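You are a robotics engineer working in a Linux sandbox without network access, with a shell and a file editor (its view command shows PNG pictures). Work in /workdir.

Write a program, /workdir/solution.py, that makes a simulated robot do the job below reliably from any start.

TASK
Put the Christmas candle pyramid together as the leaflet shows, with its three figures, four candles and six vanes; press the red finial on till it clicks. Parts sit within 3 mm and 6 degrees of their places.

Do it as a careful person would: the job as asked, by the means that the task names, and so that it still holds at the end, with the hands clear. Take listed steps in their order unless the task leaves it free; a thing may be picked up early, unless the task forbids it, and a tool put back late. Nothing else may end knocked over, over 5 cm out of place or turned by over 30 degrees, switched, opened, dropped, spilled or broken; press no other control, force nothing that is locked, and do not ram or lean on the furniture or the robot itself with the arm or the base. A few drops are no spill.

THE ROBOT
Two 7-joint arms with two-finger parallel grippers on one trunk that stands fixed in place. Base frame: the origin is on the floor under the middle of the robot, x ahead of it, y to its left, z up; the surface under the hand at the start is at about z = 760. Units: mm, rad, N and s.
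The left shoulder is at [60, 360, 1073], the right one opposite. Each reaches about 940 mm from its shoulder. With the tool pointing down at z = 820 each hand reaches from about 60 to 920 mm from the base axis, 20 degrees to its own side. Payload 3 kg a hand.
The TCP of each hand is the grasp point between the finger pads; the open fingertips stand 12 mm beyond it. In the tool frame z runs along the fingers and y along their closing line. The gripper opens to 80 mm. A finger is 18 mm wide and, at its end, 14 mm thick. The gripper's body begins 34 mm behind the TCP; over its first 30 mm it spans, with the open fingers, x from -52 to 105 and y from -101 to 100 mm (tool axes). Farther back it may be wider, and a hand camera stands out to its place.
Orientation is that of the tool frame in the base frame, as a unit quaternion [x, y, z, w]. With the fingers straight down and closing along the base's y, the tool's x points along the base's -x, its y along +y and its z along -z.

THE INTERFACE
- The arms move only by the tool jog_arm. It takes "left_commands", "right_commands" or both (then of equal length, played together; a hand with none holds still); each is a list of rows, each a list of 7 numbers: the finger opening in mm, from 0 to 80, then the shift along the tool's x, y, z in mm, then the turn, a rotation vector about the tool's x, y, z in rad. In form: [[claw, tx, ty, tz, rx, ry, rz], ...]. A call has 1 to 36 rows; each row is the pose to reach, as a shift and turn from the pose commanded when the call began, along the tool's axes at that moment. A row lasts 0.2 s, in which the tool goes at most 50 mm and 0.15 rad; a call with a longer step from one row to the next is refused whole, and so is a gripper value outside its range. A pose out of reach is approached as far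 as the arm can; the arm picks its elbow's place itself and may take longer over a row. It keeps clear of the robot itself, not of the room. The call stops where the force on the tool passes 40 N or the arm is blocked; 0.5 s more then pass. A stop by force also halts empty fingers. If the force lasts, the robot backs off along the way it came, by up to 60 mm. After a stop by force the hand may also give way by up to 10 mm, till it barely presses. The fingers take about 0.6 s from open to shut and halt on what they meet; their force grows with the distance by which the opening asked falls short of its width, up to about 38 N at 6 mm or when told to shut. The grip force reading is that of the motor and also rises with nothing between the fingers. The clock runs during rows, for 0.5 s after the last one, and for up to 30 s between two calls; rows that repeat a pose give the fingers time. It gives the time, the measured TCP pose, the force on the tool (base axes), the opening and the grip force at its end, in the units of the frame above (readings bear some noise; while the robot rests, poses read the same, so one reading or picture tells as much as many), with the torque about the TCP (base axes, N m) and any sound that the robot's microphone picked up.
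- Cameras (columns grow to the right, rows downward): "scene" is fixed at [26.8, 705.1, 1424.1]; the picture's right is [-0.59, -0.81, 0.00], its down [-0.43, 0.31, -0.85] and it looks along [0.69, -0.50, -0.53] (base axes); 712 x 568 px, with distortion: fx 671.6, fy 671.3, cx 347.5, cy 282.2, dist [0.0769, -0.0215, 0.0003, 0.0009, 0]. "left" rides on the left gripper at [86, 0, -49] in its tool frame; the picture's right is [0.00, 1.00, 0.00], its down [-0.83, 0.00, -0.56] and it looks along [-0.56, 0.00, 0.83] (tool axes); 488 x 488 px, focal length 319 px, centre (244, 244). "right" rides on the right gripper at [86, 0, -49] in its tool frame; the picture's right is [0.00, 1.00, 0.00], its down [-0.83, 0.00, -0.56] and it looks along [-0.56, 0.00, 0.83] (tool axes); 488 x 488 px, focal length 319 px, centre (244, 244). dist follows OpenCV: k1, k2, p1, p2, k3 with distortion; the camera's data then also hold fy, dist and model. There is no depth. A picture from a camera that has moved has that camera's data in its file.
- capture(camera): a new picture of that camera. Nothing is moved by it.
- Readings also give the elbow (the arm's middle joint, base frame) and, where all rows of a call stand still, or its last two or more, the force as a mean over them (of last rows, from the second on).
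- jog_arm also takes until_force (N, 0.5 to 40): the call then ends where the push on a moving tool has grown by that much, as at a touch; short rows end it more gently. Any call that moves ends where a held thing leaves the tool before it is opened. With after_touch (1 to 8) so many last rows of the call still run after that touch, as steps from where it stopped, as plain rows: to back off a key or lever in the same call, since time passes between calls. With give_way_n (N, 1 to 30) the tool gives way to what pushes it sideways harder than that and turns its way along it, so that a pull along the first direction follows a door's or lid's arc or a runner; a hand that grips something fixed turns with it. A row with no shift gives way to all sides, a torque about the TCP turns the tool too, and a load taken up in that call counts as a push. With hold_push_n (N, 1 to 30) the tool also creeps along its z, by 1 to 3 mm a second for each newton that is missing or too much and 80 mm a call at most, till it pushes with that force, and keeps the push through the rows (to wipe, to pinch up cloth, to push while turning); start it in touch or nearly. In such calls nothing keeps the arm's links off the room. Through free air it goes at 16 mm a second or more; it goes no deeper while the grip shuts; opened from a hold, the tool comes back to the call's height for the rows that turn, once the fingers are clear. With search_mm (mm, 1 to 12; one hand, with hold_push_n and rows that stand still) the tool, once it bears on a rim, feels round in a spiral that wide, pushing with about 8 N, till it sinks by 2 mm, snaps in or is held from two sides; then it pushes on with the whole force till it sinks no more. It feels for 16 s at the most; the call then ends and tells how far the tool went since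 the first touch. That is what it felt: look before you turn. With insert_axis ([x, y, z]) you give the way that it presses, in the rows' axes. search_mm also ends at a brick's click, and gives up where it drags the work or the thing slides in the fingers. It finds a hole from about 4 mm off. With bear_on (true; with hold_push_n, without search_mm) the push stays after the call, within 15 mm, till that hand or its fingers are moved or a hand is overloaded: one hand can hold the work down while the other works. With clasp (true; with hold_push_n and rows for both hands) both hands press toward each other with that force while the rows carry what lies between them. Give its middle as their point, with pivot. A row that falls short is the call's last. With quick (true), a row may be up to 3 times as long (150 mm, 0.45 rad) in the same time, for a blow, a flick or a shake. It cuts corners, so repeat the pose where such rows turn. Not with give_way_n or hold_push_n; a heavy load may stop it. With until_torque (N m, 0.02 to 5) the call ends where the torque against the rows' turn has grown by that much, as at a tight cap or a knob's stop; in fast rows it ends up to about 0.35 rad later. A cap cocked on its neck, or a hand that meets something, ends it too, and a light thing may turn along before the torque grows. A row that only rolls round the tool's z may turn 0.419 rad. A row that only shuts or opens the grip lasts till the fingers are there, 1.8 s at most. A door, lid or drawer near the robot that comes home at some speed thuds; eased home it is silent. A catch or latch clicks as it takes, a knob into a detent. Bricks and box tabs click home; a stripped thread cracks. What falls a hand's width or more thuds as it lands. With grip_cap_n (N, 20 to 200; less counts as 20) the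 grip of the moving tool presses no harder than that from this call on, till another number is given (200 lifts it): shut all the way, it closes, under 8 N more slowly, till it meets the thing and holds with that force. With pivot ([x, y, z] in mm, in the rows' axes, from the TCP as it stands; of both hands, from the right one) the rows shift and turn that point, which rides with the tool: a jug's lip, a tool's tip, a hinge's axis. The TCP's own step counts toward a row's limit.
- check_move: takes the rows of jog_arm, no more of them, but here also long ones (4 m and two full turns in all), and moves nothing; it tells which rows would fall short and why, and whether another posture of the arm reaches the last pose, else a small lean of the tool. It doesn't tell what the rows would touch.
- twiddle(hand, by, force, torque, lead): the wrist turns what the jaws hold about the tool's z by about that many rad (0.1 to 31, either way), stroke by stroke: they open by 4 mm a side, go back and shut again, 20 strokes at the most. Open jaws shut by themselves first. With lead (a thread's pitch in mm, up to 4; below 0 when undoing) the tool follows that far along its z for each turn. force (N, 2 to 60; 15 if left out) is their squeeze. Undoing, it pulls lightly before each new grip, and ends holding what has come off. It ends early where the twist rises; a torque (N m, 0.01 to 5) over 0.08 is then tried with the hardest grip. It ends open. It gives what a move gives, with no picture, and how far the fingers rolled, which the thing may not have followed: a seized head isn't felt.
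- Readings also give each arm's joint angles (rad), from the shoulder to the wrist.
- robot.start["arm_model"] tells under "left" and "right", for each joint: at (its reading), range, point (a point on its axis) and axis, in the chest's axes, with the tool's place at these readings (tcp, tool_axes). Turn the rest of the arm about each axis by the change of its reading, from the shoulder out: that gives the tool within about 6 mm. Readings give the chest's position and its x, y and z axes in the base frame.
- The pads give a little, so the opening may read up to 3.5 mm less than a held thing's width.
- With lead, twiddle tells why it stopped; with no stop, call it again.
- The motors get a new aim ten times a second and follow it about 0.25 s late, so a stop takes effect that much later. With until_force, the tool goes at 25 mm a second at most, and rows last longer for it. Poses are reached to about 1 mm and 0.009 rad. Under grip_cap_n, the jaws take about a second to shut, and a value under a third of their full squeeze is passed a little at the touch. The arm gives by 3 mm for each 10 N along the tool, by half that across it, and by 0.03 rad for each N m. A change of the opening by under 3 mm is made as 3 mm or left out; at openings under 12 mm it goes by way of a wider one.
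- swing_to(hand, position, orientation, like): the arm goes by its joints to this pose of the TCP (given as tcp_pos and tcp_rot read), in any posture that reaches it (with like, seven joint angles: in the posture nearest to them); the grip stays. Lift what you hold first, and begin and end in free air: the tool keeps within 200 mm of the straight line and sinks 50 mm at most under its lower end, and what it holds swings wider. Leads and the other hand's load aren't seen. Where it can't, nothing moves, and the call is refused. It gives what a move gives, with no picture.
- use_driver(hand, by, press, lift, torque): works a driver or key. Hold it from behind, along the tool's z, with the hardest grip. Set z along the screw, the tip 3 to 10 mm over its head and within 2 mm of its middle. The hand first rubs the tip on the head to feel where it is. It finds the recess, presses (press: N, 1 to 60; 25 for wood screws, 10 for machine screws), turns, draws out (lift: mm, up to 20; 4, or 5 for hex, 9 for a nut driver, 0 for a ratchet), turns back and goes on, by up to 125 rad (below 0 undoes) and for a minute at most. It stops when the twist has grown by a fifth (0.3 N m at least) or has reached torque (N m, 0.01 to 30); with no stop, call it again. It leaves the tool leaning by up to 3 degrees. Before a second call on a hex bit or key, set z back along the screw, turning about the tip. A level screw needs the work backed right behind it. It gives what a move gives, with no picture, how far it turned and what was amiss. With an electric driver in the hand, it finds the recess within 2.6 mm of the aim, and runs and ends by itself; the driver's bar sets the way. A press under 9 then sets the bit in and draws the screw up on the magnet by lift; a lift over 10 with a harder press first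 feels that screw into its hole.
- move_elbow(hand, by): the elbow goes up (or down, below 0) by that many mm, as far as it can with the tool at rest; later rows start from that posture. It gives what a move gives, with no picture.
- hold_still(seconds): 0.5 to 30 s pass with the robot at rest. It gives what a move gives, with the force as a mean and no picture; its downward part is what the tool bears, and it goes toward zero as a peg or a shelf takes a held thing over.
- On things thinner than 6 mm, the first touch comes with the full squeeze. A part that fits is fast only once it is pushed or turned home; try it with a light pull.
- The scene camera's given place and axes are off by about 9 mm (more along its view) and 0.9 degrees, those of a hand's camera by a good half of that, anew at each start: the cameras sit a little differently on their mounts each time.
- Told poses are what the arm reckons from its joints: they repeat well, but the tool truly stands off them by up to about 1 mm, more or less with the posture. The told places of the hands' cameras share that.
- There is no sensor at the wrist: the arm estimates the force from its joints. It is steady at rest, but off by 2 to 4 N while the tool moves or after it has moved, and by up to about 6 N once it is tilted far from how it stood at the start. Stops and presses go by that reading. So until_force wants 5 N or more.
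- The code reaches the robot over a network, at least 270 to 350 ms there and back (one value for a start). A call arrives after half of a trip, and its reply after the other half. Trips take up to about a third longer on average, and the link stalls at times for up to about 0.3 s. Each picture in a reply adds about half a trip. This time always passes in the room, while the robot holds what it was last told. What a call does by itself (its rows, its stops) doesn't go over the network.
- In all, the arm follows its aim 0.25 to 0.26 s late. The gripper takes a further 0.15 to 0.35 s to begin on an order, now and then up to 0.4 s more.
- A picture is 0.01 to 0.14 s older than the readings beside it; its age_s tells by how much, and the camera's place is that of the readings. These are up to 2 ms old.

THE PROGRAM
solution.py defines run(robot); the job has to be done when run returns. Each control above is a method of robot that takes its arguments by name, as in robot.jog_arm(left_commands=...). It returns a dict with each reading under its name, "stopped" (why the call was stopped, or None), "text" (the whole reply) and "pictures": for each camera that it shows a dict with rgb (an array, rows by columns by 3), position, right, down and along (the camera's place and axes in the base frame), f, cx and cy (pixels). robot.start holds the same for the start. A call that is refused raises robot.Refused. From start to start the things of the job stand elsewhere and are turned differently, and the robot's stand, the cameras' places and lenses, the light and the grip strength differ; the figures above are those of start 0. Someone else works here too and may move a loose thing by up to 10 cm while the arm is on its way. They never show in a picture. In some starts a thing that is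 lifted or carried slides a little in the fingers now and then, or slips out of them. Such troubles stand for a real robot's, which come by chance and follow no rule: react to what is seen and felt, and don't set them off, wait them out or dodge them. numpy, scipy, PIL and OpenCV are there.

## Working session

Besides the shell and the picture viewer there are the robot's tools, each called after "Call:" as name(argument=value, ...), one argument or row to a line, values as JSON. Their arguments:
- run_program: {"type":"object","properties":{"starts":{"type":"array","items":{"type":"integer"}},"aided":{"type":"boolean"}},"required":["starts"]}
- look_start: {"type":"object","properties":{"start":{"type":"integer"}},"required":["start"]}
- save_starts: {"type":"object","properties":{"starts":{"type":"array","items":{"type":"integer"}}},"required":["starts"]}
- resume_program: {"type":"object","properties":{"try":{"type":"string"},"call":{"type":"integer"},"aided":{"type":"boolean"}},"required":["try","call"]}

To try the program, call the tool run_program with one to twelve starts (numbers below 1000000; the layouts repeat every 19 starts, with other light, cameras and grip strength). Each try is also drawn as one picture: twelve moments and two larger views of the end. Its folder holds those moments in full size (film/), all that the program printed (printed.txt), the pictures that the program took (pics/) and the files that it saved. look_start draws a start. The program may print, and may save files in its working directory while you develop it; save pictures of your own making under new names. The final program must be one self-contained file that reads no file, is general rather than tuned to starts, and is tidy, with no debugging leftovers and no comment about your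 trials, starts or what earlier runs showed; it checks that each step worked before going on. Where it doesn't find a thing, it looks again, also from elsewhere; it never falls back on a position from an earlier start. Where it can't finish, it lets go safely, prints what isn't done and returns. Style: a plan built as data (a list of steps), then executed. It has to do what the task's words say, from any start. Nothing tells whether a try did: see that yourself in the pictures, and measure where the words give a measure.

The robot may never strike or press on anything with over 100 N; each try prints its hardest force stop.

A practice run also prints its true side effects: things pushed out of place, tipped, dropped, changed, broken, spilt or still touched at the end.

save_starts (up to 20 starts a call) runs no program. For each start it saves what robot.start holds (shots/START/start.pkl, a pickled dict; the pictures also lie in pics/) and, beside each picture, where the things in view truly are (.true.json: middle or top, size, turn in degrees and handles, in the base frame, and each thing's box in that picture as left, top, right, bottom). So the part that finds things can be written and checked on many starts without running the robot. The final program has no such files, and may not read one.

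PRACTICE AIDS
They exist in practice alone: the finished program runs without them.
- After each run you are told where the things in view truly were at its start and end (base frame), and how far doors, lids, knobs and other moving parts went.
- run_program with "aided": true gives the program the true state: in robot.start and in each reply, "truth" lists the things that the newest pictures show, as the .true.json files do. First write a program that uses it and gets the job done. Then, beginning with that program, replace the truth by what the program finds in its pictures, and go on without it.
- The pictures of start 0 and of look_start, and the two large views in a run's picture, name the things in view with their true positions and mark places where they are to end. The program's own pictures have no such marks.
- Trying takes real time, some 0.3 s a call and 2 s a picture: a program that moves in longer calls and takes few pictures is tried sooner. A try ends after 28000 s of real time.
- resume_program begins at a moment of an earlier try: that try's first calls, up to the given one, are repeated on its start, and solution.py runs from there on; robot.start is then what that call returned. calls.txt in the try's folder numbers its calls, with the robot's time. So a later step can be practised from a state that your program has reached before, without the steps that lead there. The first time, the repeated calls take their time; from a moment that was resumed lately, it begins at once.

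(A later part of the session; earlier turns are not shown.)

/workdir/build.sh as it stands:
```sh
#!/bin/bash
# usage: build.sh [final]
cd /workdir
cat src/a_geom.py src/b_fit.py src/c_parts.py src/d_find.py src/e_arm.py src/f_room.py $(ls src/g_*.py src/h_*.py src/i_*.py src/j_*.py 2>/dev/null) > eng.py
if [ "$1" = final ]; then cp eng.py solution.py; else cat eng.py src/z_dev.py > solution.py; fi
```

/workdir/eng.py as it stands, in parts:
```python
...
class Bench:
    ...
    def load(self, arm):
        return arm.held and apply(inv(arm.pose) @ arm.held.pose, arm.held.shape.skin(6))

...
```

```bash
cd /workdir && cat src/c_parts.py && cat src/z_dev.py
```

```text
# ---------------------------------------------------------------- the kit, each part upright in its own frame

TABLE = 760.0
LOOSE = (2, 2, 0.6, 1.5, 1.5, 3)


class Kind:
    """A sort of thing: its shape, the colours at some of its points, how it can rest, and how it can be gripped.

    likenesses are the turns that leave it looking the same, and spins those that it may have in its seat; heights
    are those over the table at which it may rest, and lays the ways in which it stays put when it is set down.
    The tool that puts it in should lean no more than lean."""

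    def __init__(self, name, shape, marks, rests=(np.eye(4),), spins=(np.eye(4),), grips=(), heights=(0, 10),
                 border=(), likenesses=None, lays=(np.eye(4),), lean=180):
        self.name, self.shape, self.spins, self.grips, self.heights = name, shape, list(spins), list(grips), heights
        self.likenesses, self.round = likenesses or self.spins, len(spins) >= len(ROUND)
        self.marks = [(colour, np.array(points, float).reshape(-1, 3)) for colour, points in marks]
        self.rests, self.lays = ([shift(0, 0, -apply(pose, shape._prepare().corners)[:, 2].min()) @ pose for pose in poses]
                                 for poses in (rests, lays))
        self.border, self.lean = border, lean
        self.colours = {colour for colours, _ in marks for colour in colours.split()}


class Grip:
    """The tool's pose in a part's frame, the part's width between the pads, and how much the grip is disliked.

    Pads that meet a part askew have to span more than that width; settled is the pose once they have squared it up."""

    def __init__(self, pose, width, cost=0.0, span=None, settled=None):
        self.pose, self.width, self.cost, self.span = pose, width, cost, span or width
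        self.settled = pose if settled is None else settled


def pinches(frame, width, tilts, cost=0.0, turns=(0,), offsets=(0,)):
    """Grips that close along the frame's y, with the pads' middle at its origin or short of it by an offset."""
    return [Grip(frame @ turn('z', yaw) @ turn('y', 180 + tilt) @ shift(0, 0, -3.5 - offset), width,
                 cost + abs(tilt) / 60 + offset / 4) for yaw in turns for tilt in tilts for offset in offsets]


class Thing:
    """A thing of some kind, on its parent (another thing or a hand) or else loose in the room.

    Pictures may correct its pose by its slack, along and about the axes of its pivot. It counts as seen where more
    than its plainness of its edges match. Its misses are the holds with which something has gone wrong."""

    def __init__(self, kind, pose):
        self.kind, self.shape, self.plainness, self.misses = kind, kind.shape._prepare(), 0.47, []
        self.put(None, pose)

    def put(self, parent, pose, pivot=None, slack=LOOSE):
        pivot = shift(*apply(pose, self.shape.middle)) if pivot is None else pivot
        self.parent, self.slack = parent, slack
        self.play, self.rest = Guess(inv(parent.pose) @ pivot if parent else pivot), Guess(inv(pivot) @ pose)

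    @property
    def chain(self):
        return (self.parent.chain if self.parent else []) + [self.play, self.rest]

    @property
    def pose(self):
        return chained(self.chain)

    @property
    def middle(self):
        return apply(self.pose, self.shape.middle)


def plate(outline, low, high):
    """A flat piece of which only the upper rim shows well."""
    return Shape([], prism(outline, low, high).solids) + hole(outline, high)


def mirrored(half):
    return np.array([(x, -y) for x, y in half] + half[::-1], float)


def ring_of(count, radius, first=0.0, z=0.0):
    return [pose[:3, 3] for pose in around(count, radius, first, z)]


def axis_points(*heights):
    return [(0, 0, z) for z in heights]


UPRIGHT, LYING, UPTURNED = np.eye(4), turn('y', 90), turn('x', 180)
ON_EDGE = [turn('y', -8) @ turn('x', roll) for roll in (90, -90)]
ROUND = around(36, 0)
SLIGHT, STEEP = range(-40, 41, 10), range(-90, 91, 10)

CUPS = around(4, 93.5, 45, 19)
PILLAR_HOLES = around(2, 78, 0, 18)
RECESSES = around(3, 40, -90, 11)
SLOTS = around(6, 30, 0, 17)
BLADE, FLAT = shift(0, 0, 11.6) @ turn('x', 30), turn('x', 90) @ turn('y', 90)
FOOT = lathe([(13, 0), (13, 8)], 24)
PILLAR_HALF = [(3.8, 0), (5, 1.2), (5, 11), (10, 11), (10, 22), (6.6, 27), (7.8, 36), (7.8, 62), (7, 72)]
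BEAR_SIDE = np.array([(-13.2, 8), (-7.5, 8), (-6.3, 15), (2.3, 15), (3.2, 8), (8.3, 8), (9, 19.5), (16.5, 21.3),
                      (17.5, 23.5), (11.5, 31), (3.8, 32), (-10.5, 31), (-15, 27), (-15.8, 18.5)])
BEAR_BODY = Shape(prism(BEAR_SIDE, -6, 6).edges, [prism(BEAR_SIDE[piece], -6, 6).solids[0] for piece in (
    [0, 1, 2, 13], [3, 4, 5, 6], [2, 3, 6, 9, 10, 11, 12, 13], [6, 7, 8, 9])])
BOARD = turn('y', 27.8)

MAT = Kind('mat', plate(rectangle(269.6, 319.8, 16.2), 0, 10),
           [('grey', at_height(np.vstack([rectangle(250, 300), rectangle(258, 120), rectangle(100, 308)]), 10))],
           spins=around(2, 0), heights=(0,))
LEAFLET = Kind('leaflet', box(0, 3, -210.5, 210.5, 0, 297).at(BOARD),
               [('grey white', apply(BOARD, [(0, y, 7) for y in (0, -205, -100, 100, 205)]
                                    + [(0, y, z) for y in (-206, 206) for z in (50, 100)]))], heights=(0,),
               border=[(-6, y, 0) for y in (-150, -75, 0, 75, 150)] + [(2, y, 5) for y in (-222, 222)])
PIN_RACK = Kind('pin rack', prism(rectangle(30.3, 304), 0, 13.5),
                [('pale', [(x, y, 13.5) for x in (-11, 11) for y in range(-148, 149, 37)])],
                spins=around(2, 0), heights=(10,))
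VANE_RACK = Kind('vane rack', prism(rectangle(28, 301), 0, 15.5),
                 [('brown', [(x, y, 15.5) for x in (-10, 10) for y in (-146, -102, -51, 0, 51, 102, 146)])],
                 spins=around(2, 0), heights=(10,))
BASE = Kind('base', plate(circle(115, 96), 0, 18) + hole(circle(5.3), 0).copies(PILLAR_HOLES)
            + lathe([(16.1, 18), (16.1, 22), (7.3, 22), (6.3, 21), (6.3, 18)])
            + lathe([(16.9, -1), (16.9, 0), (10.5, 0), (10.5, 14), (8.6, 14), (7.4, 12.8), (7.4, 0)]).copies(CUPS),
            [('brass', ring_of(4, 11, 0, 21)), ('brass', ring_of(4, 105, 45, 21) + ring_of(4, 82, 45, 21)),
             ('dark', ring_of(2, 78, 0, 18))], spins=around(2, 0), heights=(0,))
TURNTABLE = Kind('turntable', lathe([(60.1, 0), (60.1, 11)], 64) + hole(circle(13.45), 0).copies(RECESSES)
                 + lathe([(11.5, 11), (11.5, 30), (7.4, 30), (6.4, 29), (6.4, 11)]) + hole(circle(6.4), 0, -1),
                 [('dark', axis_points(29)), ('white', ring_of(12, 56, 0, 11))], likenesses=around(3, 0),
                 grips=pinches(shift(0, 0, 22), 23, SLIGHT, turns=range(0, 360, 15)))
SPINDLE = Kind('spindle', lathe([(4.8, 0), (6, 1.2), (6, 172), (4, 172), (4, 207), (3, 208)], 24),
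               [('brass', axis_points(100, 20, 45, 70, 130, 165, 185, 204))], [UPRIGHT, LYING], ROUND,
               pinches(shift(0, 0, 183), 8, SLIGHT) + pinches(shift(0, 0, 155), 12, STEEP)
               + pinches(shift(0, 0, 100), 12, STEEP, 0.5), lays=[LYING])
SPRUCE = Kind('spruce', FOOT + lathe([(14.1, 13), (9.7, 29), (12.1, 29), (7, 44), (9.1, 44), (0.7, 66)], 24),
              [('green', axis_points(32, 46, 58) + ring_of(4, 9, 0, 19))], [UPRIGHT, turn('y', 92)], ROUND,
              pinches(shift(0, 0, 32), 23.5, STEEP) + pinches(shift(0, 0, 17.5), 27.5, STEEP, 0.5))
BEAR = Kind('bear', FOOT + BEAR_BODY.at(turn('x', 90)),
            [('brown', [(x, 0, z) for x, z in ((-3, 22), (-10, 26), (6, 26), (14, 24))]),
             ('brown table', [(x, 0, 29) for x in (0, -10, 9)]),
             ('pale', [(x, y, 6) for x in (0, -5, 5) for y in (-10, 10)]),
             ('pale', [(x, y, 6) for x in (0, -5, 5) for y in (-10, 10)])],
            [UPRIGHT, turn('x', 105), turn('x', -105)],
            grips=pinches(shift(-2, 0, 23), 12, STEEP, turns=(0, 180))
            + pinches(shift(0.9, 0, 24), 33.2, range(-60, 61, 10), 1.0, turns=(90, 270))
            + pinches(shift(0, 0, 3) @ turn('z', 90), 26, range(60, 301, 15), 0.5, turns=(0, 180)))
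PILLAR = Kind('pillar', lathe(PILLAR_HALF + [(9, 76)] + [(radius, 152 - z) for radius, z in PILLAR_HALF[::-1]], 24),
              [('pale', axis_points(76, 18, 45, 105, 135, 148))], [UPRIGHT, LYING],
              ROUND + [spin @ shift(0, 0, 152) @ UPTURNED for spin in ROUND],
              pinches(shift(0, 0, 135.5), 20, SLIGHT) + pinches(shift(0, 0, 103), 15.5, STEEP),
              heights=(0, 13), lays=[LYING])
BEAM = Kind('beam', prism(rectangle(188.5, 28, 12), 0, 12) + sum(
    (hole(circle(6.6), z, facing) + hole(circle(5.4), z, facing).copies(around(2, 78))
     for z, facing in ((12, 1), (0, -1))), Shape()),
    [('dark', [(x, 0, 12) for x in (0, -78, 78)]),
     ('brown', [(x, y, 12) for x in (-88, -55, -20, 20, 55, 88) for y in (-8, 8)])],
    spins=around(2, 0) + [spin @ shift(0, 0, 12) @ UPTURNED for spin in around(2, 0)], heights=(0, 5, 10),
    grips=sum((pinches(shift(x, 0, 11), 28, SLIGHT, abs(x) / 50) for x in range(-60, 61, 15)), []))
CANDLE = Kind('candle', lathe([(7, 0), (7, 68), (2, 75)], 24) + Shape([], box(-1, 1, -1, 1, 75, 83).solids),
              [('red', axis_points(40, 17, 28, 55, 70))], [UPRIGHT, LYING], ROUND,
              pinches(shift(0, 0, 58), 14, STEEP, offsets=(0, 4)) + pinches(shift(0, 0, 34), 14, STEEP, 0.5)
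              + pinches(shift(0, 0, 64), 14, (-80, 80), 1.0, turns=(0, 2.5, 5, 7.5), offsets=(5.3,)),
              lays=[UPRIGHT, LYING])
HUB = Kind('hub', lathe([(42.1, 0), (42.1, 17)], 48) + lathe([(10, 17), (10, 26)]) + hole(circle(4.2), 26)
           + hole(circle(4.2), 0, -1) + hole(rectangle(12.4, 6.5), 0).copies(SLOTS),
           [('dark', ring_of(6, 30, 0, 17)), ('brown', ring_of(6, 37, 30, 17) + ring_of(6, 18, 0, 17))],
           spins=around(6, 0), heights=(0, 5, 10),
           grips=pinches(shift(0, 0, 28), 20, SLIGHT, turns=range(0, 60, 15))
           + pinches(shift(30, 0, 8.5) @ FLAT, 17, (-30, 0, 30), 2.0, turns=(0, 180)))
VANE = Kind('vane', box(-7.7, 10.8, -5.95, 5.95, 0, 18.1) + box(-5.85, 5.85, -2.9, 2.9, -14.7, 0)
            + prism(mirrored([(10.8, 5.5), (63.5, 18.4), (69.5, 18.15), (74.5, 14.4), (78.4, 9.5), (81.4, 3)]),
                    -0.95, 0.95).at(BLADE),
            [('pale', [(1.5, 0, 12), (-5, 0, 15), (-4, 0, 3), (0, 0, -11)]),
             ('pale', apply(BLADE, [(25, 0, 0), (45, -9, 0), (45, 9, 0), (65, -13, 0), (65, 13, 0), (77, 0, 0)]))],
            [UPRIGHT] + ON_EDGE + [turn('x', 160), turn('x', -30)],
            grips=pinches(shift(0.5, 0, 11.5), 11.9, STEEP, turns=(0, 180))
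            + pinches(shift(5, 0, 12), 11.9, SLIGHT, 0.3, (0, 180))
            + sum((pinches(shift(0, 0, 1.7) @ turn('x', roll), 32.8, range(-50, 51, 10), turns=(0, 180),
                           offsets=(3.5, 5.5)) for roll in (90, -90)), [])
            + pinches(BLADE @ shift(48) @ FLAT, 1.9, (0,), turns=(0, 180))
            + pinches(BLADE @ shift(58) @ FLAT, 1.9, range(-120, 121, 15), 0.5, (0, 180)), lays=ON_EDGE)
FINIAL = Kind('finial', lathe([(9.45, 0), (9.45, 20), (4.5, 28), (1, 36)], 24) + hole(circle(4), 0, -1),
              [('red', axis_points(12, 22, 30) + ring_of(4, 6, 0, 4))],
              [LYING, turn('y', 60), turn('y', 112), UPRIGHT], ROUND,
              pinches(shift(0, 0, 18), 18.9, range(-20, 21, 10), -0.8, offsets=(3.5,))
              + pinches(shift(0, 0, 18), 18.9, (30, 40, 50, 60, -30, -40, -50, -60), offsets=(0, 3.5))
              + sum((pinches(shift(0, 0, z) @ turn('y', side), 18.9, range(-50, 51, 10), 0.5, offsets=(1.5,))
                     for z in (-2, 8) for side in (90, -90)), []), lays=[UPRIGHT, LYING], lean=20)


# ================================================================ development only
import io, os, pickle, time
np.set_printoptions(precision=2, suppress=True, linewidth=170)
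KINDS = {k.name: k for k in list(globals().values()) if isinstance(k, Kind)}
NAMED = {n: globals()[n] for n in ('TABLE_TOP', 'BEYOND', 'UNSEEN', 'PAD', 'FINGER', 'PALM', 'FITTINGS')}


class Proxy:
    def __init__(self, robot, calls=0):
        self.__dict__.update(robot_=robot, calls=calls, start=robot.start, Refused=robot.Refused, last=robot.start)

    def __getattr__(self, name):
        def call(**kw):
            self.calls += 1
            reply = getattr(self.robot_, name)(**kw)
            if 'time' in reply: self.last = reply
            return reply
        return call


class Saver(pickle.Pickler):
    def persistent_id(self, o):
        if isinstance(o, Kind): return ('kind', o.name)
        if isinstance(o, Proxy) or type(o).__name__ == 'Fake': return ('robot', 0)
        if isinstance(o, Shape):
            for n, s in NAMED.items():
                if s is o: return ('named', n)
            for k in KINDS.values():
                if k.shape is o: return ('shape', k.name)


class Loader(pickle.Unpickler):
    def persistent_load(self, p):
        return {'kind': lambda: KINDS[p[1]], 'robot': lambda: self.robot, 'named': lambda: NAMED[p[1]],
                'shape': lambda: KINDS[p[1]].shape._prepare()}[p[0]]()

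    def find_class(self, module, name):
        return globals()[name] if name in globals() and isinstance(globals()[name], type) and 'numpy' not in module else super().find_class(module, name)


def save(obj, name):
    import sys, types
    mod = sys.modules.setdefault(__name__, types.ModuleType(__name__))
    for n, v in list(globals().items()):
        if isinstance(v, type) and getattr(v, '__module__', None) == __name__: setattr(mod, n, v)
    with open(name, 'wb') as f: Saver(f).dump(obj)


def restore(name, robot=None):
    with open(name, 'rb') as f:
        loader = Loader(f); loader.robot = robot
        out = loader.load()
        for t in (out[0] if type(out) is tuple else out).things: vars(t).setdefault('plainness', 0.47); t.misses = [m for m in vars(t).get('misses', []) if hasattr(m, 'tool')]
        return out


def pp(T): return '%s yaw %.1f tilt %.1f' % (T[:3, 3], yaw_of(T), tilt_of(T))


def overlay(p, items, size=488, full=True, pad=14):
    pts = [visible_edges(p, s, c, 900)[1] for s, c in items]
    P = np.vstack(pts + [np.zeros((0, 2))])
    if full or not len(pts[0]): lo = np.zeros(2); w = p.size.max()
    else: Q = pts[0]; w = max((Q.max(0) - Q.min(0)).max() + 2 * pad, 150); lo = (Q.max(0) + Q.min(0)) / 2 - w / 2
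    s = size / w
    im = cv2.warpAffine(np.ascontiguousarray(p.rgb.astype('u1')[..., ::-1]), np.array([[s, 0, -lo[0] * s], [0, s, -lo[1] * s]]), (size, size), flags=cv2.INTER_CUBIC)
    im = (255 * (im / 255.) ** 0.8).astype('u1')
    for q in (P - lo) * s: cv2.circle(im, tuple(int(round(v * 8)) for v in q), 6 if s > 2 else 2, (0, 255, 0), -1, cv2.LINE_AA, 3)
    return im


def sheet(ims, cols, name):
    ims = ims + [ims[0] * 0] * (-len(ims) % cols)
    cv2.imwrite(name, np.vstack([np.hstack(ims[i:i + cols]) for i in range(0, len(ims), cols)]))



import json, traceback
G = globals()
LOG = dict(shots=[], quiet=False, taken=[])


def desc(h):
    if isinstance(h, InHand): return 'inhand'
    z = h.tool[:3, 2]; g = inv(h.pose) @ h.tool
    return '%s[w%.0f o%.0f at %s lean %.0f az %.0f]' % (h.arm.side[0], h.grip.width, h.opening, np.round(g[:3, 3]).astype(int), np.degrees(np.arccos(np.clip(-z[2],-1,1))), np.degrees(np.arctan2(-z[1], -z[0])) % 360)


def vec(T): return np.array2string(to_vector(T) * [1, 1, 1, 57.3, 57.3, 57.3], precision=2, suppress_small=True, separator=' ')


def instrument(robot, log):
    def say(*a): print('%4d %5.0fs' % (robot.calls, robot.last['time']), *a, file=log, flush=True)
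    G['say'] = say
    def wrap(owner, name, after):
        get, put = (G.get, G.__setitem__) if owner is None else (lambda n: getattr(owner, n), lambda n, v: setattr(owner, n, v))
        f = get(name)
        if f is None: return
        def g(*a, **k):
            try: r = f(*a, **k)
            except Trouble as e: after(e, *a, **k); raise
            after(r, *a, **k); return r
        put(name, g)
    def on_call(r, arm, control, **k):
        if isinstance(r, Trouble): return say('  REFUSED', r)
        if control == 'capture': return
        rows = k.get(arm.side + '_commands', [])
        extra = [l for l in r['text'].splitlines() if any(w in l.lower() for w in ('sound', 'heard', 'click', 'thud', 'sank', 'touch'))]
        say('   ', arm.side[0], control, len(rows) or '', {a: b for a, b in k.items() if 'commands' not in a and a not in ('hand', 'position', 'like', 'orientation')} or '', 'tcp', np.array(r[arm.side + '_tcp_pos']), 'F', np.array(r[arm.side + '_force']), 'w', r[arm.side + '_grip_width'], 'STOP ' + str(r['stopped']) if r['stopped'] else '', *extra)
    wrap(Arm, 'call', on_call)
    def on_refit(r, *a, **k): LOG['shares'].append(r)
    LOG['shares'] = []
    wrap(None, 'refit', on_refit)
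    def on_track(r, pictures, things, *a, **k):
        t = things[0]; arm = t.parent if isinstance(t.parent, Arm) else None
        say('  track', t.kind.name, 'LOST' if r else '', np.round(np.max(LOG['shares'], 0), 2), 'n%d' % len(LOG['shares']), 'in hand ' + vec(t.play.pose) if arm else pp(t.pose), *(['on host', vec(inv(things[1].pose) @ t.pose)] if len(things) > 1 else []))
        LOG['shares'] = []
        for p in pictures[-2:]:
            im = overlay(p, [(s, c) for th in things for s, c in p.covers if c[-1] is th.rest], 390, False, 40)
            cv2.putText(im, '%d %s' % (robot.calls, t.kind.name), (4, 16), 0, 0.55, (0, 255, 255), 2); LOG['shots'].append(im)
    wrap(None, 'track', on_track)
    def on_choose(r, bench, things, *a, **k):
        if not r: return say('choose NONE', [pp(t.pose) for t in things])
        cost, src, passing, put = r
        say('choose', src.thing.kind.name, 'cost %.1f' % cost, pp(src.thing.pose), desc(src), '=> ' + desc(passing[1]) if passing else '', '->', desc(put))
    wrap(None, 'choose', on_choose)
    wrap(None, 'choose_any', lambda r, *a: say('choose_any', r and (desc(r), pp(r.thing.pose), 'span %.0f skew %.0f cost %.1f' % (r.grip.span, angle_between(r.grip.pose, r.grip.settled), r.grip.cost))))
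    wrap(None, 'press_home', lambda r, arm, *a: say('PRESS', r))
    def loud(*a, file=None, **k):
        import builtins
        builtins.print(*a, file=file, **k)
        if file is None: say('PRINT', *a)
    G['print'] = loud
    def on_look(r, bench, *a):
        LOG['taken'].append(r)
        if UNSEEN not in bench.fixed: del LOG['taken'][:-12]
    wrap(Bench, 'look', on_look)
    def on_seek(r, bench, pictures, kind, *a, **k):
        say('seek', kind.name, r if isinstance(r, Trouble) else [('%.2f' % t.score, np.round(t.middle).astype(int).tolist(), round(tilt_of(t.pose))) for t in r])
    wrap(None, 'seek', on_seek)


def run(robot):
    cfg = json.load(open('/workdir/dev.json'))
    robot = Proxy(robot); first = 0; t = time.time(); log = open('log.txt', 'w')
    instrument(robot, log)
    if cfg.get('from'):
        bench, robot.calls, first = restore('/workdir/runs/' + cfg['from'], robot)
        first = cfg.get('first', first)
        for a in bench.arms: a.robot = robot
        if 'time' not in robot.last: robot.last = {'time': 0}
    else:
        bench = Bench(robot)
    def checkpoint(k):
        save((bench, robot.calls, k), 'ck%02d.pkl' % k); say('CHECKPOINT', k, 'call', robot.calls, 'real %.0f' % (time.time() - t))
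    def flush(name):
        if LOG['shots']: sheet(LOG['shots'][:40], 5 if len(LOG['shots']) < 21 else 6, name)
        LOG['shots'] = []
    k = -1
    try:
        if not cfg.get('from'):
            try: survey(bench)
            finally:
                taken = LOG['taken']
                sheet([overlay(p, [(t.shape, t.chain) for t in bench.things], 330) for p in taken[4:]], 6, 'survey.png')
                if cfg.get('keep'):
                    for p in taken: p.rgb = p.rgb.astype('f2')
                    save((bench, taken), 'survey.pkl')
            taken = None
            checkpoint(0)
        if cfg.get('exec'): exec(open('/workdir/' + cfg['exec']).read(), dict(G, bench=bench, robot=robot))
        for k in range(first, min(len(PLAN), cfg.get('until', 99))):
            LOG['taken'] = []
            with contextlib.suppress(*[] if PLAN[k].needed else [Trouble]):
                if k not in cfg.get('skip', []): carry_out(bench, PLAN[k])
            flush('step%02d.png' % k); checkpoint(k + 1)
        if cfg.get('until', 99) >= len(PLAN): stand_back(bench)
        print('ALL STEPS DONE')
    except Exception as e:
        print('FAILED at step', k, repr(e) if isinstance(e, Trouble) else traceback.format_exc()[-1500:])
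    finally:
        flush('last.png')
        if k >= 0: save((bench, LOG['taken'][-30:]), 'last.pkl')
        import resource
        print('calls', robot.calls, 'sim', robot.last['time'], 'real %.0f' % (time.time() - t), 'cpu %.0f' % time.process_time(), 'MB', resource.getrusage(0).ru_maxrss // 1024)
```

```bash
cd /workdir && cat src/g_survey.py && cat p2.py && cat tmp/an_sw.py && cat tmp/x_sw.py
```

```text
# ---------------------------------------------------------------- calibrating the cameras and surveying the table

NEAR, FAR = 535, 1030
LEFT_KIT = [(TURNTABLE, 1), (CANDLE, 4), (PILLAR, 2), (SPINDLE, 1), (SPRUCE, 2), (BEAR, 1)]
LEFT_SPOTS = [(620, 100, 0), (650, 260, 0), (650, 420, 0), (760, 460, 0), (850, 400, 90), (850, 380, 90), (850, 250, 40)]
RIGHT_SPOTS = [(620, -100, 0), (650, -260, 0), (650, -420, 0), (760, -470, 0), (880, -400, 0), (880, -230, 0),
               (760, -300, 0), (760, -200, 0)]
WHOLE_HALF = [(x, y, TABLE) for x, y in ((630, -60), (630, -280), (630, -500), (850, -500), (850, -300), (850, -120))]
RIGHT_KIT = [(HUB, 1), (BEAM, 1), (VANE, 6), (FINIAL, 1)]


def own_pads(pictures):
    return [(picture, PAD, chain) for picture in pictures for shape, chain in picture.hands
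            if shape is FINGER and chain[0] is picture.chain[0]]


def calibrate_on_pads(arm, pictures):
    """Finds the camera's place on the hand, and its colour cast, from the open fingers in its pictures."""
    offsets = np.mgrid[-15:15.1:0.8, -15:15.1:0.8, -27:27.1:1.5].reshape(3, -1).T.astype(np.float32)
    arm.mount.pose, scores = CAMERA, 0
    for picture, shape, chain in own_pads(pictures):
        points, _, normals = visible_edges(picture, shape, chain, 60)
        slopes = np.dstack(np.gradient(np.log(cv2.GaussianBlur(picture.rgb.mean(2), (0, 0), 1.0) + 30))[::-1])
        seen = apply(inv(picture.pose) @ chained(chain), points).astype(np.float32)
        found = [picture.sample(picture.pixels(seen - part[:, None]), slopes) for part in np.array_split(offsets, 4)]
        scores = scores + np.minimum(np.abs((np.vstack(found) * normals).sum(-1)), 0.1).mean(1)
    arm.mount.pose = CAMERA @ shift(*offsets[scores.argmax()])
    shanks = [apply(pose, (x, 7, z)) for pose in finger_poses(arm.width) for x in (-5, -2, 2, 5) for z in (-10, -12)]
    colours = np.vstack([picture.sample(picture.project(apply(chained(picture.chain[:-1]), shanks))[None])[0]
                         for picture in pictures])
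    arm.cast[:2] = np.median(log_colours(colours), axis=0)[:2] - (-0.065, 0.075)


def calibrate_on_base(arm, base, pictures, slack):
    """Refines the camera's place and axes so that all its views of the base agree; gives the share that matches."""
    for count in range(1, len(pictures) + 1):
        arm.mount.trust((1.5, 0.7))
        arm.bias.trust((1.5, 0.01))
        base.play.trust(slack)
        for picture in pictures:
            picture.chain[0].trust((0.4, 0.03))
        shares, _ = fit([(picture, base.shape, base.chain) for picture in pictures[:count]] + own_pads(pictures[:2]),
                        (10, 8, 6, 4, 3, 2, 1.5))
    for guess in [arm.mount, arm.bias, base.play] + [picture.chain[0] for picture in pictures]:
        guess.trust(None)
    spots = apply(base.pose, ring_of(24, 35, 0, 18) + ring_of(24, 60, 0, 18))
    wood = np.median([log_colours(picture.sample(picture.project(spots)[None])) for picture in pictures], axis=(0, 1, 2))
    arm.cast += (wood - (0.415, -0.22, 4.38) - arm.cast) * (0.5, 0.5, 0.8)
    return shares[:len(pictures)].min()


def square_round(middle, half):
    return np.add(middle, at_height(rectangle(2 * half, 2 * half), 0))


def take_in(bench, pictures, things):
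    """Adds things to the bench, and to what the pictures show."""
    bench.things += things
    for picture in pictures:
        picture.covers = picture.covers + [(thing.shape, thing.chain) for thing in things]


def find_base(bench):
    """Finds the base and calibrates both cameras on it; gives the pictures that this took."""
    left, right = bench.arms
    pictures = []
    for arm in (right, left):
        first = bench.look(arm)
        bench.park(arm)
        calibrate_on_pads(arm, [first, bench.look(arm)])
    for y in (50, 300, -150):
        pictures += bench.look_round(left, square_round((780, y, TABLE), 100), 450, 1)
        for base in candidates(BASE, pictures, [], (NEAR, -600), (FAR, 600))[:1]:
            if base.score > 0.3:
                views = bench.look_round(left, square_round(base.middle, 80), 280, 4)
                if calibrate_on_base(left, base, views, (10, 10, 0.05, 0.01, 0.01, 5)) > 0.4:
                    bench.park(left)
                    more = bench.look_round(right, square_round(base.middle, 80), 280, 4)
                    if calibrate_on_base(right, base, more, (0.5, 0.5, 0.05, 0.01, 0.01, 0.1)) < 0.4:
                        raise Trouble('the right camera could not be calibrated')
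                    base.put(None, base.pose, slack=(0.2, 0.2, 0.02, 0.01, 0.01, 0.05))
                    take_in(bench, pictures + views + more, [base])
                    return pictures + views + more
    raise Trouble('the base was not found')


def look_closer(bench, point, half=40, span=200, count=2, but=()):
    """Pictures of a place, by the arm that is nearer to it if that one can get there."""
    arms = sorted(bench.arms, key=lambda arm: (bool(arm.held), np.linalg.norm(point - SHOULDER * mirror(arm.side)[:3])))
    for arm in arms:
        with contextlib.suppress(Trouble):
            return bench.look_round(arm, square_round(point, half), span, count, but)
    return []


def sweep(bench, pictures, arm, spots):
    """Looks at each of the spots, from where it has not been seen yet."""
    for spot in spots:
        with contextlib.suppress(Trouble):
            earlier = [picture.pose for picture in pictures if picture.shows(spot, 450)]
            bench.watch(arm, square_round(spot, 80), 300, earlier[-4:], elevation=55 - (spot[2] - TABLE) / 4)
            pictures.append(bench.look(arm))
    bench.park(arm)


def seek(bench, pictures, kind, count, low, high, heights=None):
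    """Adds so many things of a kind between two corners to the bench.

    It looks closer at what is doubtful, and all over the table again for what is missing."""
    found, inspected, sweeps = [], [np.zeros(3)], 0
    while len(found) < count:
        things = candidates(kind, pictures, bench.things, low, high, count - len(found), heights)
        bar = max([SURE] + [thing.score + 0.05 for thing in things[count - len(found):]])
        fresh = [thing for thing in things if np.linalg.norm(inspected - thing.middle, axis=1).min() > 30]
        sure = [thing for thing in things[:count - len(found)] if thing.score > (bar if thing in fresh else LIKELY)]
        doubtful = [thing for thing in fresh if thing.score > DOUBTFUL][:2]
        take_in(bench, pictures, sure)
        found += sure
        if sure:
            continue
        if doubtful and len(inspected) < 5 * (sweeps + 1):
            for thing in doubtful:
                pictures += look_closer(bench, thing.middle, thing.shape.radius, max(200, 2 * thing.shape.radius))
                inspected.append(thing.middle)
        elif sweeps < 2:
            low, high, sweeps = np.minimum(low, (NEAR, -650)), np.maximum(high, (FAR, 750)), sweeps + 1
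            for arm in bench.arms:
                sweep(bench, pictures, arm, np.array(WHOLE_HALF) * mirror(arm.side)[:3])
        else:
            raise Trouble(f'a {kind.name} was not found')
    return found


def seek_tray(bench, pictures, rack, offset, low, high):
    """Adds a mat to the bench, and the rack that stands on it so far from its middle."""
    (mat,) = seek(bench, pictures, MAT, 1, low, high)
    pose, share = max((settle(rack, mat.pose @ spin @ shift(offset, 0, 10), pictures) for spin in MAT.spins),
                      key=lambda found: found[1])
    if share > 0.2:
        take_in(bench, pictures, [Thing(rack, pose)])
    else:
        seek(bench, pictures, rack, 1, low, high)


def take_stock(bench, pictures):
    y = bench.all_of(BASE)[0].middle[1]
    seek(bench, pictures, LEAFLET, 1, (850, y - 300), (1200, y + 300))
    for tray, kit, corners in (((VANE_RACK, 22), RIGHT_KIT, ((NEAR, y - 600), (FAR, y + 150))),
                               ((PIN_RACK, 98), LEFT_KIT, ((NEAR, y - 100), (FAR, y + 600)))):
        seek_tray(bench, pictures, *tray, *corners)
        for kind, count in kit:
            seek(bench, pictures, kind, count, *corners)


def survey(bench):
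    """Finds all the parts and what holds them."""
    pictures = find_base(bench)
    for arm, spots in zip(bench.arms[::-1], (RIGHT_SPOTS, LEFT_SPOTS)):
        sweep(bench, pictures, arm, np.add(spots, (0, bench.all_of(BASE)[0].middle[1], TABLE)))
    take_stock(bench, pictures)
    bench.fixed.remove(UNSEEN)
    colour_maps.cache_clear()
"""Runs PLAN offline on a detected world with ideal actions."""
from devlib import *
import solution as S
out=[]
def hold_(h): h.arm.chain=[Guess(h.tool@inv(h.arm.bias.pose)),h.arm.bias]; h.arm.width=h.grip.width-1; h.arm.held=h.thing; h.thing.put(h.arm,h.arm.pose@inv(h.grip.settled))
def pick(bench,h): out.append('(%d,%d t%d) '%(*h.thing.middle[:2],tilt_of(h.thing.pose))+desc(h)+(' ROUGH skew %d'%angle_between(h.grip.pose,h.grip.settled) if h.grip not in h.thing.kind.grips else '')); hold_(h)
def hand_over(bench,g,t): out.append('=> '+desc(t)); g.arm.held=None; hold_(t)
def put_down(bench,h): out.append('DOWN (%d,%d t%d)'%(*h.pose[:2,3],tilt_of(h.pose))); h.arm.held=None; h.thing.put(None,h.pose)
def place(bench,h,step,host):
    d=h.pose[:3,3]-bench.things[0].middle; z=h.tool[:3,2]
    out.append('-> az%d lean %d/%d o%d'%(np.degrees(np.arctan2(d[1],d[0]))%360,np.degrees(np.arccos(np.clip(-z[2],-1,1))),np.degrees(np.arctan2(-z[1],-z[0]))%360,h.opening-h.grip.width)); h.arm.held=None
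    seat=min(step.seats,key=lambda s:np.linalg.norm(apply(host.pose@s,h.thing.shape.middle)-apply(h.pose,h.thing.shape.middle))); h.thing.put(host,host.pose@seat)
def turn_by(bench,host,deg):
    h,arc=choose_crank(bench,host,deg); out.append('CRANK %d '%deg+desc(h)); host.put(host.parent,host.pose@turn('z',deg))
for f in (pick,hand_over,put_down,place,turn_by): setattr(S,f.__name__,f)
def simulate(bench,only=(),short=False):
    for step in PLAN:
      if isinstance(step,LookOver): break
      while True:
        t=time.time(); out.clear(); put=isinstance(step,Put); n=put and len(step.free_seats(bench))
        try:
            if only and step.kind.name not in only: raise Trouble('skip')
            for _ in range(9):
                if step.advance(bench) or put and len(step.free_seats(bench))<n: break
            else: raise Trouble('LOOP')
        except Trouble as e:
            out.append('FAIL '+str(e))
            if put:
                th=([a.held for a in bench.arms if a.held]+[x for x in bench.all_of(step.kind) if not x.parent])[0]; out.append(pp(th.pose))
                th.put(bench.all_of(step.host)[0],step.free_seats(bench)[-1])
                for a in bench.arms: a.held=None
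        line=' '.join(out)
        if out and 'skip' not in line and not (short and len(out)==2 and 'FAIL' not in line): print('%-9s %2.0fs'%(step.kind.name,time.time()-t),line,flush=True)
        if not put or not step.free_seats(bench): break
def set_down(bench,arm): out.append('SETDOWN')
S.set_down=set_down
if __name__=='__main__':
  for s in [a for a in sys.argv[1:] if a[0].isdigit()]:
    bench=restore(f'tmp/bench{s}.pkl' if s.isdigit() else f'runs/{s}/ck00.pkl'); bench=bench[0] if type(bench) is tuple else bench
    for t in bench.things: t.put(None,grounded(t.kind,min((t.pose@l for l in t.kind.likenesses),key=lambda p:angle_between(p,FACING))))
    print('start',s,'by',round(bench.things[0].middle[1])); simulate(bench,[a for a in sys.argv[1:] if a[0].isalpha()],'-s' in sys.argv)
import sys; sys.path.insert(0,'.')
from eng import *
import pickle
np.set_printoptions(precision=2,suppress=True,linewidth=200)
rec=sum((pickle.load(open(f'runs/029_start{s}/rec.pkl','rb')) for s in (0,1,2)),[])
print(len(rec),'refused',sum(r[2] is None for r in rec),set(r[4] for r in rec if r[2] is None))
ok=[r for r in rec if r[2] is not None]
err=np.array([np.abs(r[2]-r[1]).max() for r in ok]); print('joint err pct',np.percentile(err,[50,75,90,95,99,100]))
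D=np.array([np.abs(r[2]-r[0]) for r in ok]); t=np.array([r[3] for r in ok])

sys.path.insert(0,'tmp'); from plot import scatter
cv2.imwrite('tmp/a.png',np.hstack([scatter(D.max(1),t,D.argmax(1)),scatter(D.max(1),t,[min(r[0][5],r[2][5]) for r in ok])]))
for r in sorted(ok,key=lambda r:-np.abs(r[2]-r[1]).max())[:14]: print(r[0],r[1],r[2]-r[1],round(r[3],1))
for r in rec:
    if r[2] is None: print('refused',r[0],r[1])

import pickle
def run(robot):
    bench=Bench(robot); L,R=bench.arms; rng=np.random.default_rng(int(robot.start['left_tcp_pos'][0]*10))
    bench.park(L); bench.park(R); rec=[]; shown=0
    lo=np.array([-0.6,-0.2,-0.4,1.2,-2.2,-0.45,-3.5]); hi=np.array([0.1,0.3,0.4,2.1,2.2,2.6,1.95])
    while len(rec)<260:
        q=rng.uniform(lo,hi)
        if rng.random()<0.7: q[5]=rng.uniform(-0.45,0.7)
        keep=rng.random(7)<0.35; q=np.where(keep,R.joints,q)
        Ts=[links('right',R.joints+f*(q-R.joints))[0] for f in np.linspace(0,1,9)]
        if min(T[2,3] for T in Ts[1:])<1060 or min(T[0,3] for T in Ts)<330 or len(stages('right',R.joints,q))>1: continue
        q0=R.joints.copy(); t0=R.reply['time']; T=Ts[-1]
        t0=robot.hold_still(seconds=0.5)['time']
        try:
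            r=robot.swing_to(hand='right',position=T[:3,3].tolist(),like=q.tolist(),orientation=Rotation.from_matrix(T[:3,:3]).as_quat().tolist())
            R.note(r,np.eye(4)); rec.append((q0,q,R.joints.copy(),r['time']-t0,r['text']))
            if shown<1: print(r['text']); shown+=1
        except robot.Refused as e: rec.append((q0,q,None,0,str(e)))
    pickle.dump(rec,open('rec.pkl','wb'))
```

```bash
cd /workdir && ./build.sh && echo '{"keep":1}' > dev.json && cat > tmp/an_sw2.py <<'E'
import sys; sys.path.insert(0,'.')
from eng import *
import pickle
np.set_printoptions(precision=2,suppress=True,linewidth=220)
rec=sum((pickle.load(open(f'runs/029_start{s}/rec.pkl','rb')) for s in (0,1,2)),[])
ok=[r for r in rec if r[2] is not None]
D=np.array([np.abs(r[2]-r[0]).max() for r in ok]); t=np.array([r[3] for r in ok])
res=t-1.15-1.32*D
print(np.histogram(res,np.arange(-0.5,2.5,0.1)))
err=np.array([np.abs(r[2]-r[1]).max() for r in ok])
slow=res>0.55
for name,v in dict(err=err,q6end=[r[2][5] for r in ok],q6start=[r[0][5] for r in ok],D=D,q4=[r[2][3] for r in ok],q5=[abs(r[2][4]) for r in ok],q7=[r[2][6] for r in ok]).items():
    v=np.array(v); print(name,np.percentile(v[slow],[5,25,50,75,95]),np.percentile(v[~slow],[5,25,50,75,95]))
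for r,x in list(zip(ok,res)):
    if x>0.55: print(r[0],r[2],np.abs(r[2]-r[1]).max().round(2),round(x,2))
print(set(' '.join(r[4].split('\n')[0].split()[:12]) for r in ok))
E
python tmp/an_sw2.py | cut -c1-200 | head -70
```

```text
(array([  0,   0,   5, 113, 321, 167,  63,  16,   4,   2,   9,  28,  31,  11,   5,   1,   1,   0,   0,   0,   0,   0,   0,   0,   0,   0,   0,   0,   0]), array([-0.5, -0.4, -0.3, -0.2, -0.1, -0. ,  0
err [0.01 0.03 0.06 0.13 0.21] [0.01 0.03 0.06 0.11 0.25]
q6end [-0.32  0.05  0.35  0.61  1.88] [-0.38 -0.09  0.24  0.56  1.64]
q6start [-0.22  0.11  0.36  0.61  1.83] [-0.39 -0.09  0.23  0.56  1.64]
D [0.27 0.47 0.85 1.82 3.3 ] [0.35 0.93 1.8  2.82 4.27]
q4 [1.27 1.39 1.78 1.93 2.05] [1.26 1.42 1.66 1.84 2.03]
q5 [0.1  0.44 1.07 1.66 2.11] [0.11 0.59 1.11 1.69 2.1 ]
q7 [-3.16 -2.28 -0.47  0.67  1.83] [-3.32 -2.22 -0.82  0.64  1.73]
[-0.17 -0.3  -0.01  2.38 -0.    1.07 -0.18] [-0.39  0.12 -0.28  1.98 -2.11  1.06 -3.05] 0.13 0.75
[-0.07  0.19 -0.15  1.89  0.94 -0.27 -2.28] [ 0.05 -0.    0.04  1.89  0.93  0.04 -2.28] 0.12 0.75
[ 0.05 -0.    0.04  1.89  0.93  0.04 -2.28] [-0.1   0.   -0.07  1.32 -1.31  0.63  1.84] 0.16 0.81
[-1.8   0.31  1.47  1.58 -2.07  0.04  0.17] [-0.07  0.03 -0.21  1.25 -2.08  0.04  0.18] 0.15 0.56
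[-0.13  0.18  0.07  1.92  1.62  0.67  1.2 ] [-0.19  0.   -0.1   1.94  1.28 -0.33  1.24] 0.16 0.63
[-0.19  0.   -0.1   1.94  1.28 -0.33  1.24] [-0.49  0.15  0.02  1.33  0.86  2.31  1.24] 0.06 0.66
[-0.21 -0.08  0.22  1.36  0.82  0.58  1.79] [-0.57 -0.09 -0.27  1.36  0.96  0.65  1.8 ] 0.03 0.7
[-0.57 -0.09 -0.27  1.36  0.96  0.65  1.8 ] [-0.31  0.05 -0.04  1.28  0.14  0.22 -1.53] 0.24 0.75
[-0.1   0.29  0.24  1.82 -1.59  2.31 -1.45] [-0.48 -0.17  0.21  1.82 -1.12  1.97 -1.45] 0.03 0.73
[-0.34 -0.17  0.35  1.91 -1.12  1.97 -1.45] [-0.29 -0.2   0.03  1.97  0.4   1.97 -2.52] 0.06 0.74
[-0.   -0.07  0.19  1.86 -1.    0.89 -1.84] [-0.06 -0.07  0.13  1.86 -1.02  0.9  -1.83] 0.19 0.87
[-0.06 -0.07  0.13  1.86 -1.02  0.9  -1.83] [-0.03  0.24  0.3   1.86 -1.11  1.88 -2.64] 0.03 0.86
[ 0.09 -0.01  0.01  2.05 -0.58  0.12 -0.32] [-0.38 -0.13 -0.04  1.97 -1.39  0.19 -0.33] 0.06 0.68
[-0.38 -0.13 -0.04  1.97 -1.39  0.19 -0.33] [-0.34  0.08  0.01  1.96 -2.13  0.2  -0.33] 0.06 0.57
[-0.29  0.16  0.23  1.96 -2.12  0.41 -3.04] [-0.5   0.15 -0.31  1.96 -2.14 -0.14 -1.37] 0.07 0.65
[-0.23  0.26 -0.3   1.75  0.6   0.39  1.86] [-0.34  0.15  0.22  1.75  0.18 -0.3   1.83] 0.03 0.64
[ 0.11 -0.18  0.03  1.8   1.09  0.25 -2.63] [ 0.19  0.03  0.1   1.8   1.1   0.25 -2.65] 0.16 0.77
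[-0.07 -0.02  0.07  1.44 -1.24 -0.21 -2.4 ] [-0.14 -0.01  0.14  1.77 -1.23 -0.09 -0.15] 0.07 0.59
[-0.5  -0.01 -0.28  1.81 -0.87 -0.03 -1.06] [-0.37  0.03 -0.16  1.34 -1.23 -0.03 -1.1 ] 0.13 0.83
[-0.37  0.03 -0.16  1.34 -1.23 -0.03 -1.1 ] [-0.54  0.27 -0.24  1.35 -1.15 -0.04  0.2 ] 0.04 0.63
[-0.29  0.18 -0.35  1.34  1.81  0.69  0.92] [-0.29 -0.16  0.03  1.34  1.83  0.6   0.91] 0.01 0.85
[-0.29 -0.16  0.03  1.34  1.83  0.6   0.91] [-0.53 -0.16 -0.25  1.33  0.56  0.61  0.58] 0.07 0.77
[-0.17  0.21 -0.23  1.48 -2.19  0.44  0.55] [-0.17 -0.17 -0.23  1.51 -2.02  0.44  0.56] 0.01 0.75
[-0.17 -0.17 -0.23  1.51 -2.02  0.44  0.56] [ 0.08 -0.16  0.3   1.33  1.95  0.57 -2.43] 0.09 0.82
[-0.36 -0.17  0.06  1.72  0.11  0.21  1.12] [-0.53  0.24  0.04  1.96  0.13  0.03  1.21] 0.02 0.82
[-0.53  0.24  0.04  1.96  0.13  0.03  1.21] [-0.5   0.12  0.04  1.89 -1.75 -0.39  1.19] 0.03 0.76
[-0.16 -0.06 -0.34  1.51  0.2   0.11  1.84] [ 0.09 -0.06 -0.04  1.79  0.16  0.24  1.87] 0.2 1.05
[ 0.09 -0.06 -0.04  1.79  0.16  0.24  1.87] [ 0.07 -0.06 -0.34  2.07  2.18  0.35 -1.12] 0.02 0.71
[ 0.06 -0.06 -0.    1.41  1.62  0.22 -1.31] [-0.19  0.23 -0.02  1.41  1.96  0.22 -1.3 ] 0.01 0.61
[-0.19  0.23 -0.02  1.41  1.96  0.22 -1.3 ] [-0.47  0.23 -0.05  1.89 -0.76  0.27 -1.32] 0.03 0.66
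[-0.08  0.08 -0.41  1.28 -2.03  0.22 -0.17] [-0.09  0.07  0.13  1.28 -2.04  0.1  -0.17] 0.05 0.85
[-0.09  0.07  0.13  1.28 -2.04  0.1  -0.17] [-0.26  0.07 -0.12  1.96 -2.05  1.06 -0.17] 0.18 0.59
[ 0.06 -0.14 -0.25  1.77 -2.06  1.07  1.42] [-0.23 -0.16  0.08  1.68 -0.02  1.07 -1.43] 0.06 0.7
[-0.32  0.21 -0.1   1.69  0.48  0.63  0.34] [-0.29  0.21  0.35  1.69  0.5   0.63  0.33] 0.03 0.65
[-0.29  0.21  0.35  1.69  0.5   0.63  0.33] [-0.28  0.19 -0.21  1.93 -1.17  0.64  0.33] 0.01 0.75
[-0.31  0.3  -0.2   1.86 -1.49  0.33  0.17] [-0.16 -0.02  0.01  1.84 -1.28 -0.14  0.24] 0.16 0.63
[-0.31  0.1  -0.13  1.77 -1.2  -0.15  0.07] [-0.09  0.1  -0.08  1.77 -0.17 -0.06 -3.11] 0.07 0.86
[-0.14 -0.14 -0.3   2.09  0.43  0.06 -1.71] [-0.11 -0.14  0.27  2.09  0.26  0.06 -1.05] 0.03 0.78
[ 0.1   0.14  0.25  2.09  1.55 -0.39 -1.06] [ 0.08  0.09  0.2   2.02 -1.05 -0.38  1.07] 0.05 0.72
[-0.44  0.04  0.37  1.49 -1.65  0.55  1.9 ] [-0.64  0.04  0.1   1.49 -1.67  0.44  1.9 ] 0.21 1.1
[-0.64  0.04  0.1   1.49 -1.67  0.44  1.9 ] [-0.32  0.04  0.35  1.96 -1.19  0.45  1.9 ] 0.08 0.73
[-0.32  0.04  0.35  1.96 -1.19  0.45  1.9 ] [-0.39  0.03  0.2   1.33 -1.07  1.29  1.61] 0.33 0.73
[-1.21  0.19 -0.09  1.28 -1.17 -0.17 -2.15] [-0.67  0.    0.    1.28 -1.18 -0.16 -1.04] 0.19 0.58
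[ 0.07 -0.19 -0.09  1.76 -1.74  0.06 -0.99] [-0.16  0.03 -0.4   1.76 -1.74  0.05  0.73] 0.31 0.68
[0.04 0.25 0.17 1.86 0.65 1.87 0.48] [-0.   -0.18  0.12  1.59  0.65  1.88  0.48] 0.07 0.77
[-0.55  0.07  0.11  1.59  1.74  0.18 -0.93] [-0.1   0.06 -0.17  1.59  1.72  0.22 -0.13] 0.18 0.69
[-0.26  0.08 -0.02  2.06 -0.39  0.61 -2.59] [-0.48 -0.12 -0.01  2.06 -0.43  0.61 -2.6 ] 0.01 0.76
[-0.48 -0.12 -0.01  2.06 -0.43  0.61 -2.6 ] [ 0.06  0.14  0.01  1.29 -0.44  0.62 -2.6 ] 0.03 0.93
[-0.04 -0.07 -0.26  1.52 -1.6   0.13  0.76] [-0.51 -0.08 -0.34  1.46 -1.61  0.13 -0.89] 0.06 0.67
[-0.43 -0.04  0.28  1.24  0.4   0.43  0.48] [-0.33  0.18  0.28  1.24 -0.09  0.43  0.29] 0.0 0.7
[-0.33  0.18  0.28  1.24 -0.09  0.43  0.29] [-0.59  0.19  0.31  1.81 -0.1   0.56 -1.23] 0.03 0.75
[-0.14 -0.09 -0.17  2.    0.66  0.62 -2.42] [-0.03 -0.09 -0.06  2.    0.67  0.63 -2.42] 0.11 1.0
[-0.03 -0.09 -0.06  2.    0.67  0.63 -2.42] [-0.24  0.02 -0.1   2.   -1.64 -0.18 -2.39] 0.21 0.7
[-0.55 -0.15 -0.38  1.49  2.06  0.59 -3.34] [-0.12 -0.15 -0.37  1.49  2.05  0.59 -3.33] 0.01 0.69
[-0.12 -0.15 -0.37  1.49  2.05  0.59 -3.33] [-0.32  0.14 -0.2   1.34  0.79  0.59 -3.33] 0.02 0.79
[-0.32  0.14 -0.2   1.34  0.79  0.59 -3.33] [-0.08 -0.16 -0.19  1.7   0.79  0.59 -3.33] 0.01 0.77
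[-0.16  0.25  0.32  1.72 -0.86  0.11 -1.74] [-0.36  0.24  0.29  1.25  0.54  0.12  1.  ] 0.03 0.84
[-0.45  0.24  0.06  2.01  0.48  0.11 -1.9 ] [-0.2   0.1   0.39  2.02  0.47  0.39 -2.71] 0.07 0.59
[-0.09 -0.11  0.41  2.02  2.05  0.56 -2.61] [-0.33 -0.08  0.41  1.63 -1.66 -0.22 -2.67] 0.06 0.96
[-0.25  0.11 -0.19  1.34 -1.08  0.28 -2.27] [-0.23  0.1   0.26  1.93 -1.57 -0.28 -2.31] 0.04 0.77
[-0.16 -0.1   0.31  1.93  0.3   0.6  -2.29] [-0.26  0.24 -0.05  1.65  1.05  0.59 -2.29] 0.03 0.66
[-0.26  0.24 -0.05  1.65  1.05  0.59 -2.29] [-0.26  0.23  0.19  1.87  1.05  0.19 -0.47] 0.01 0.75
```

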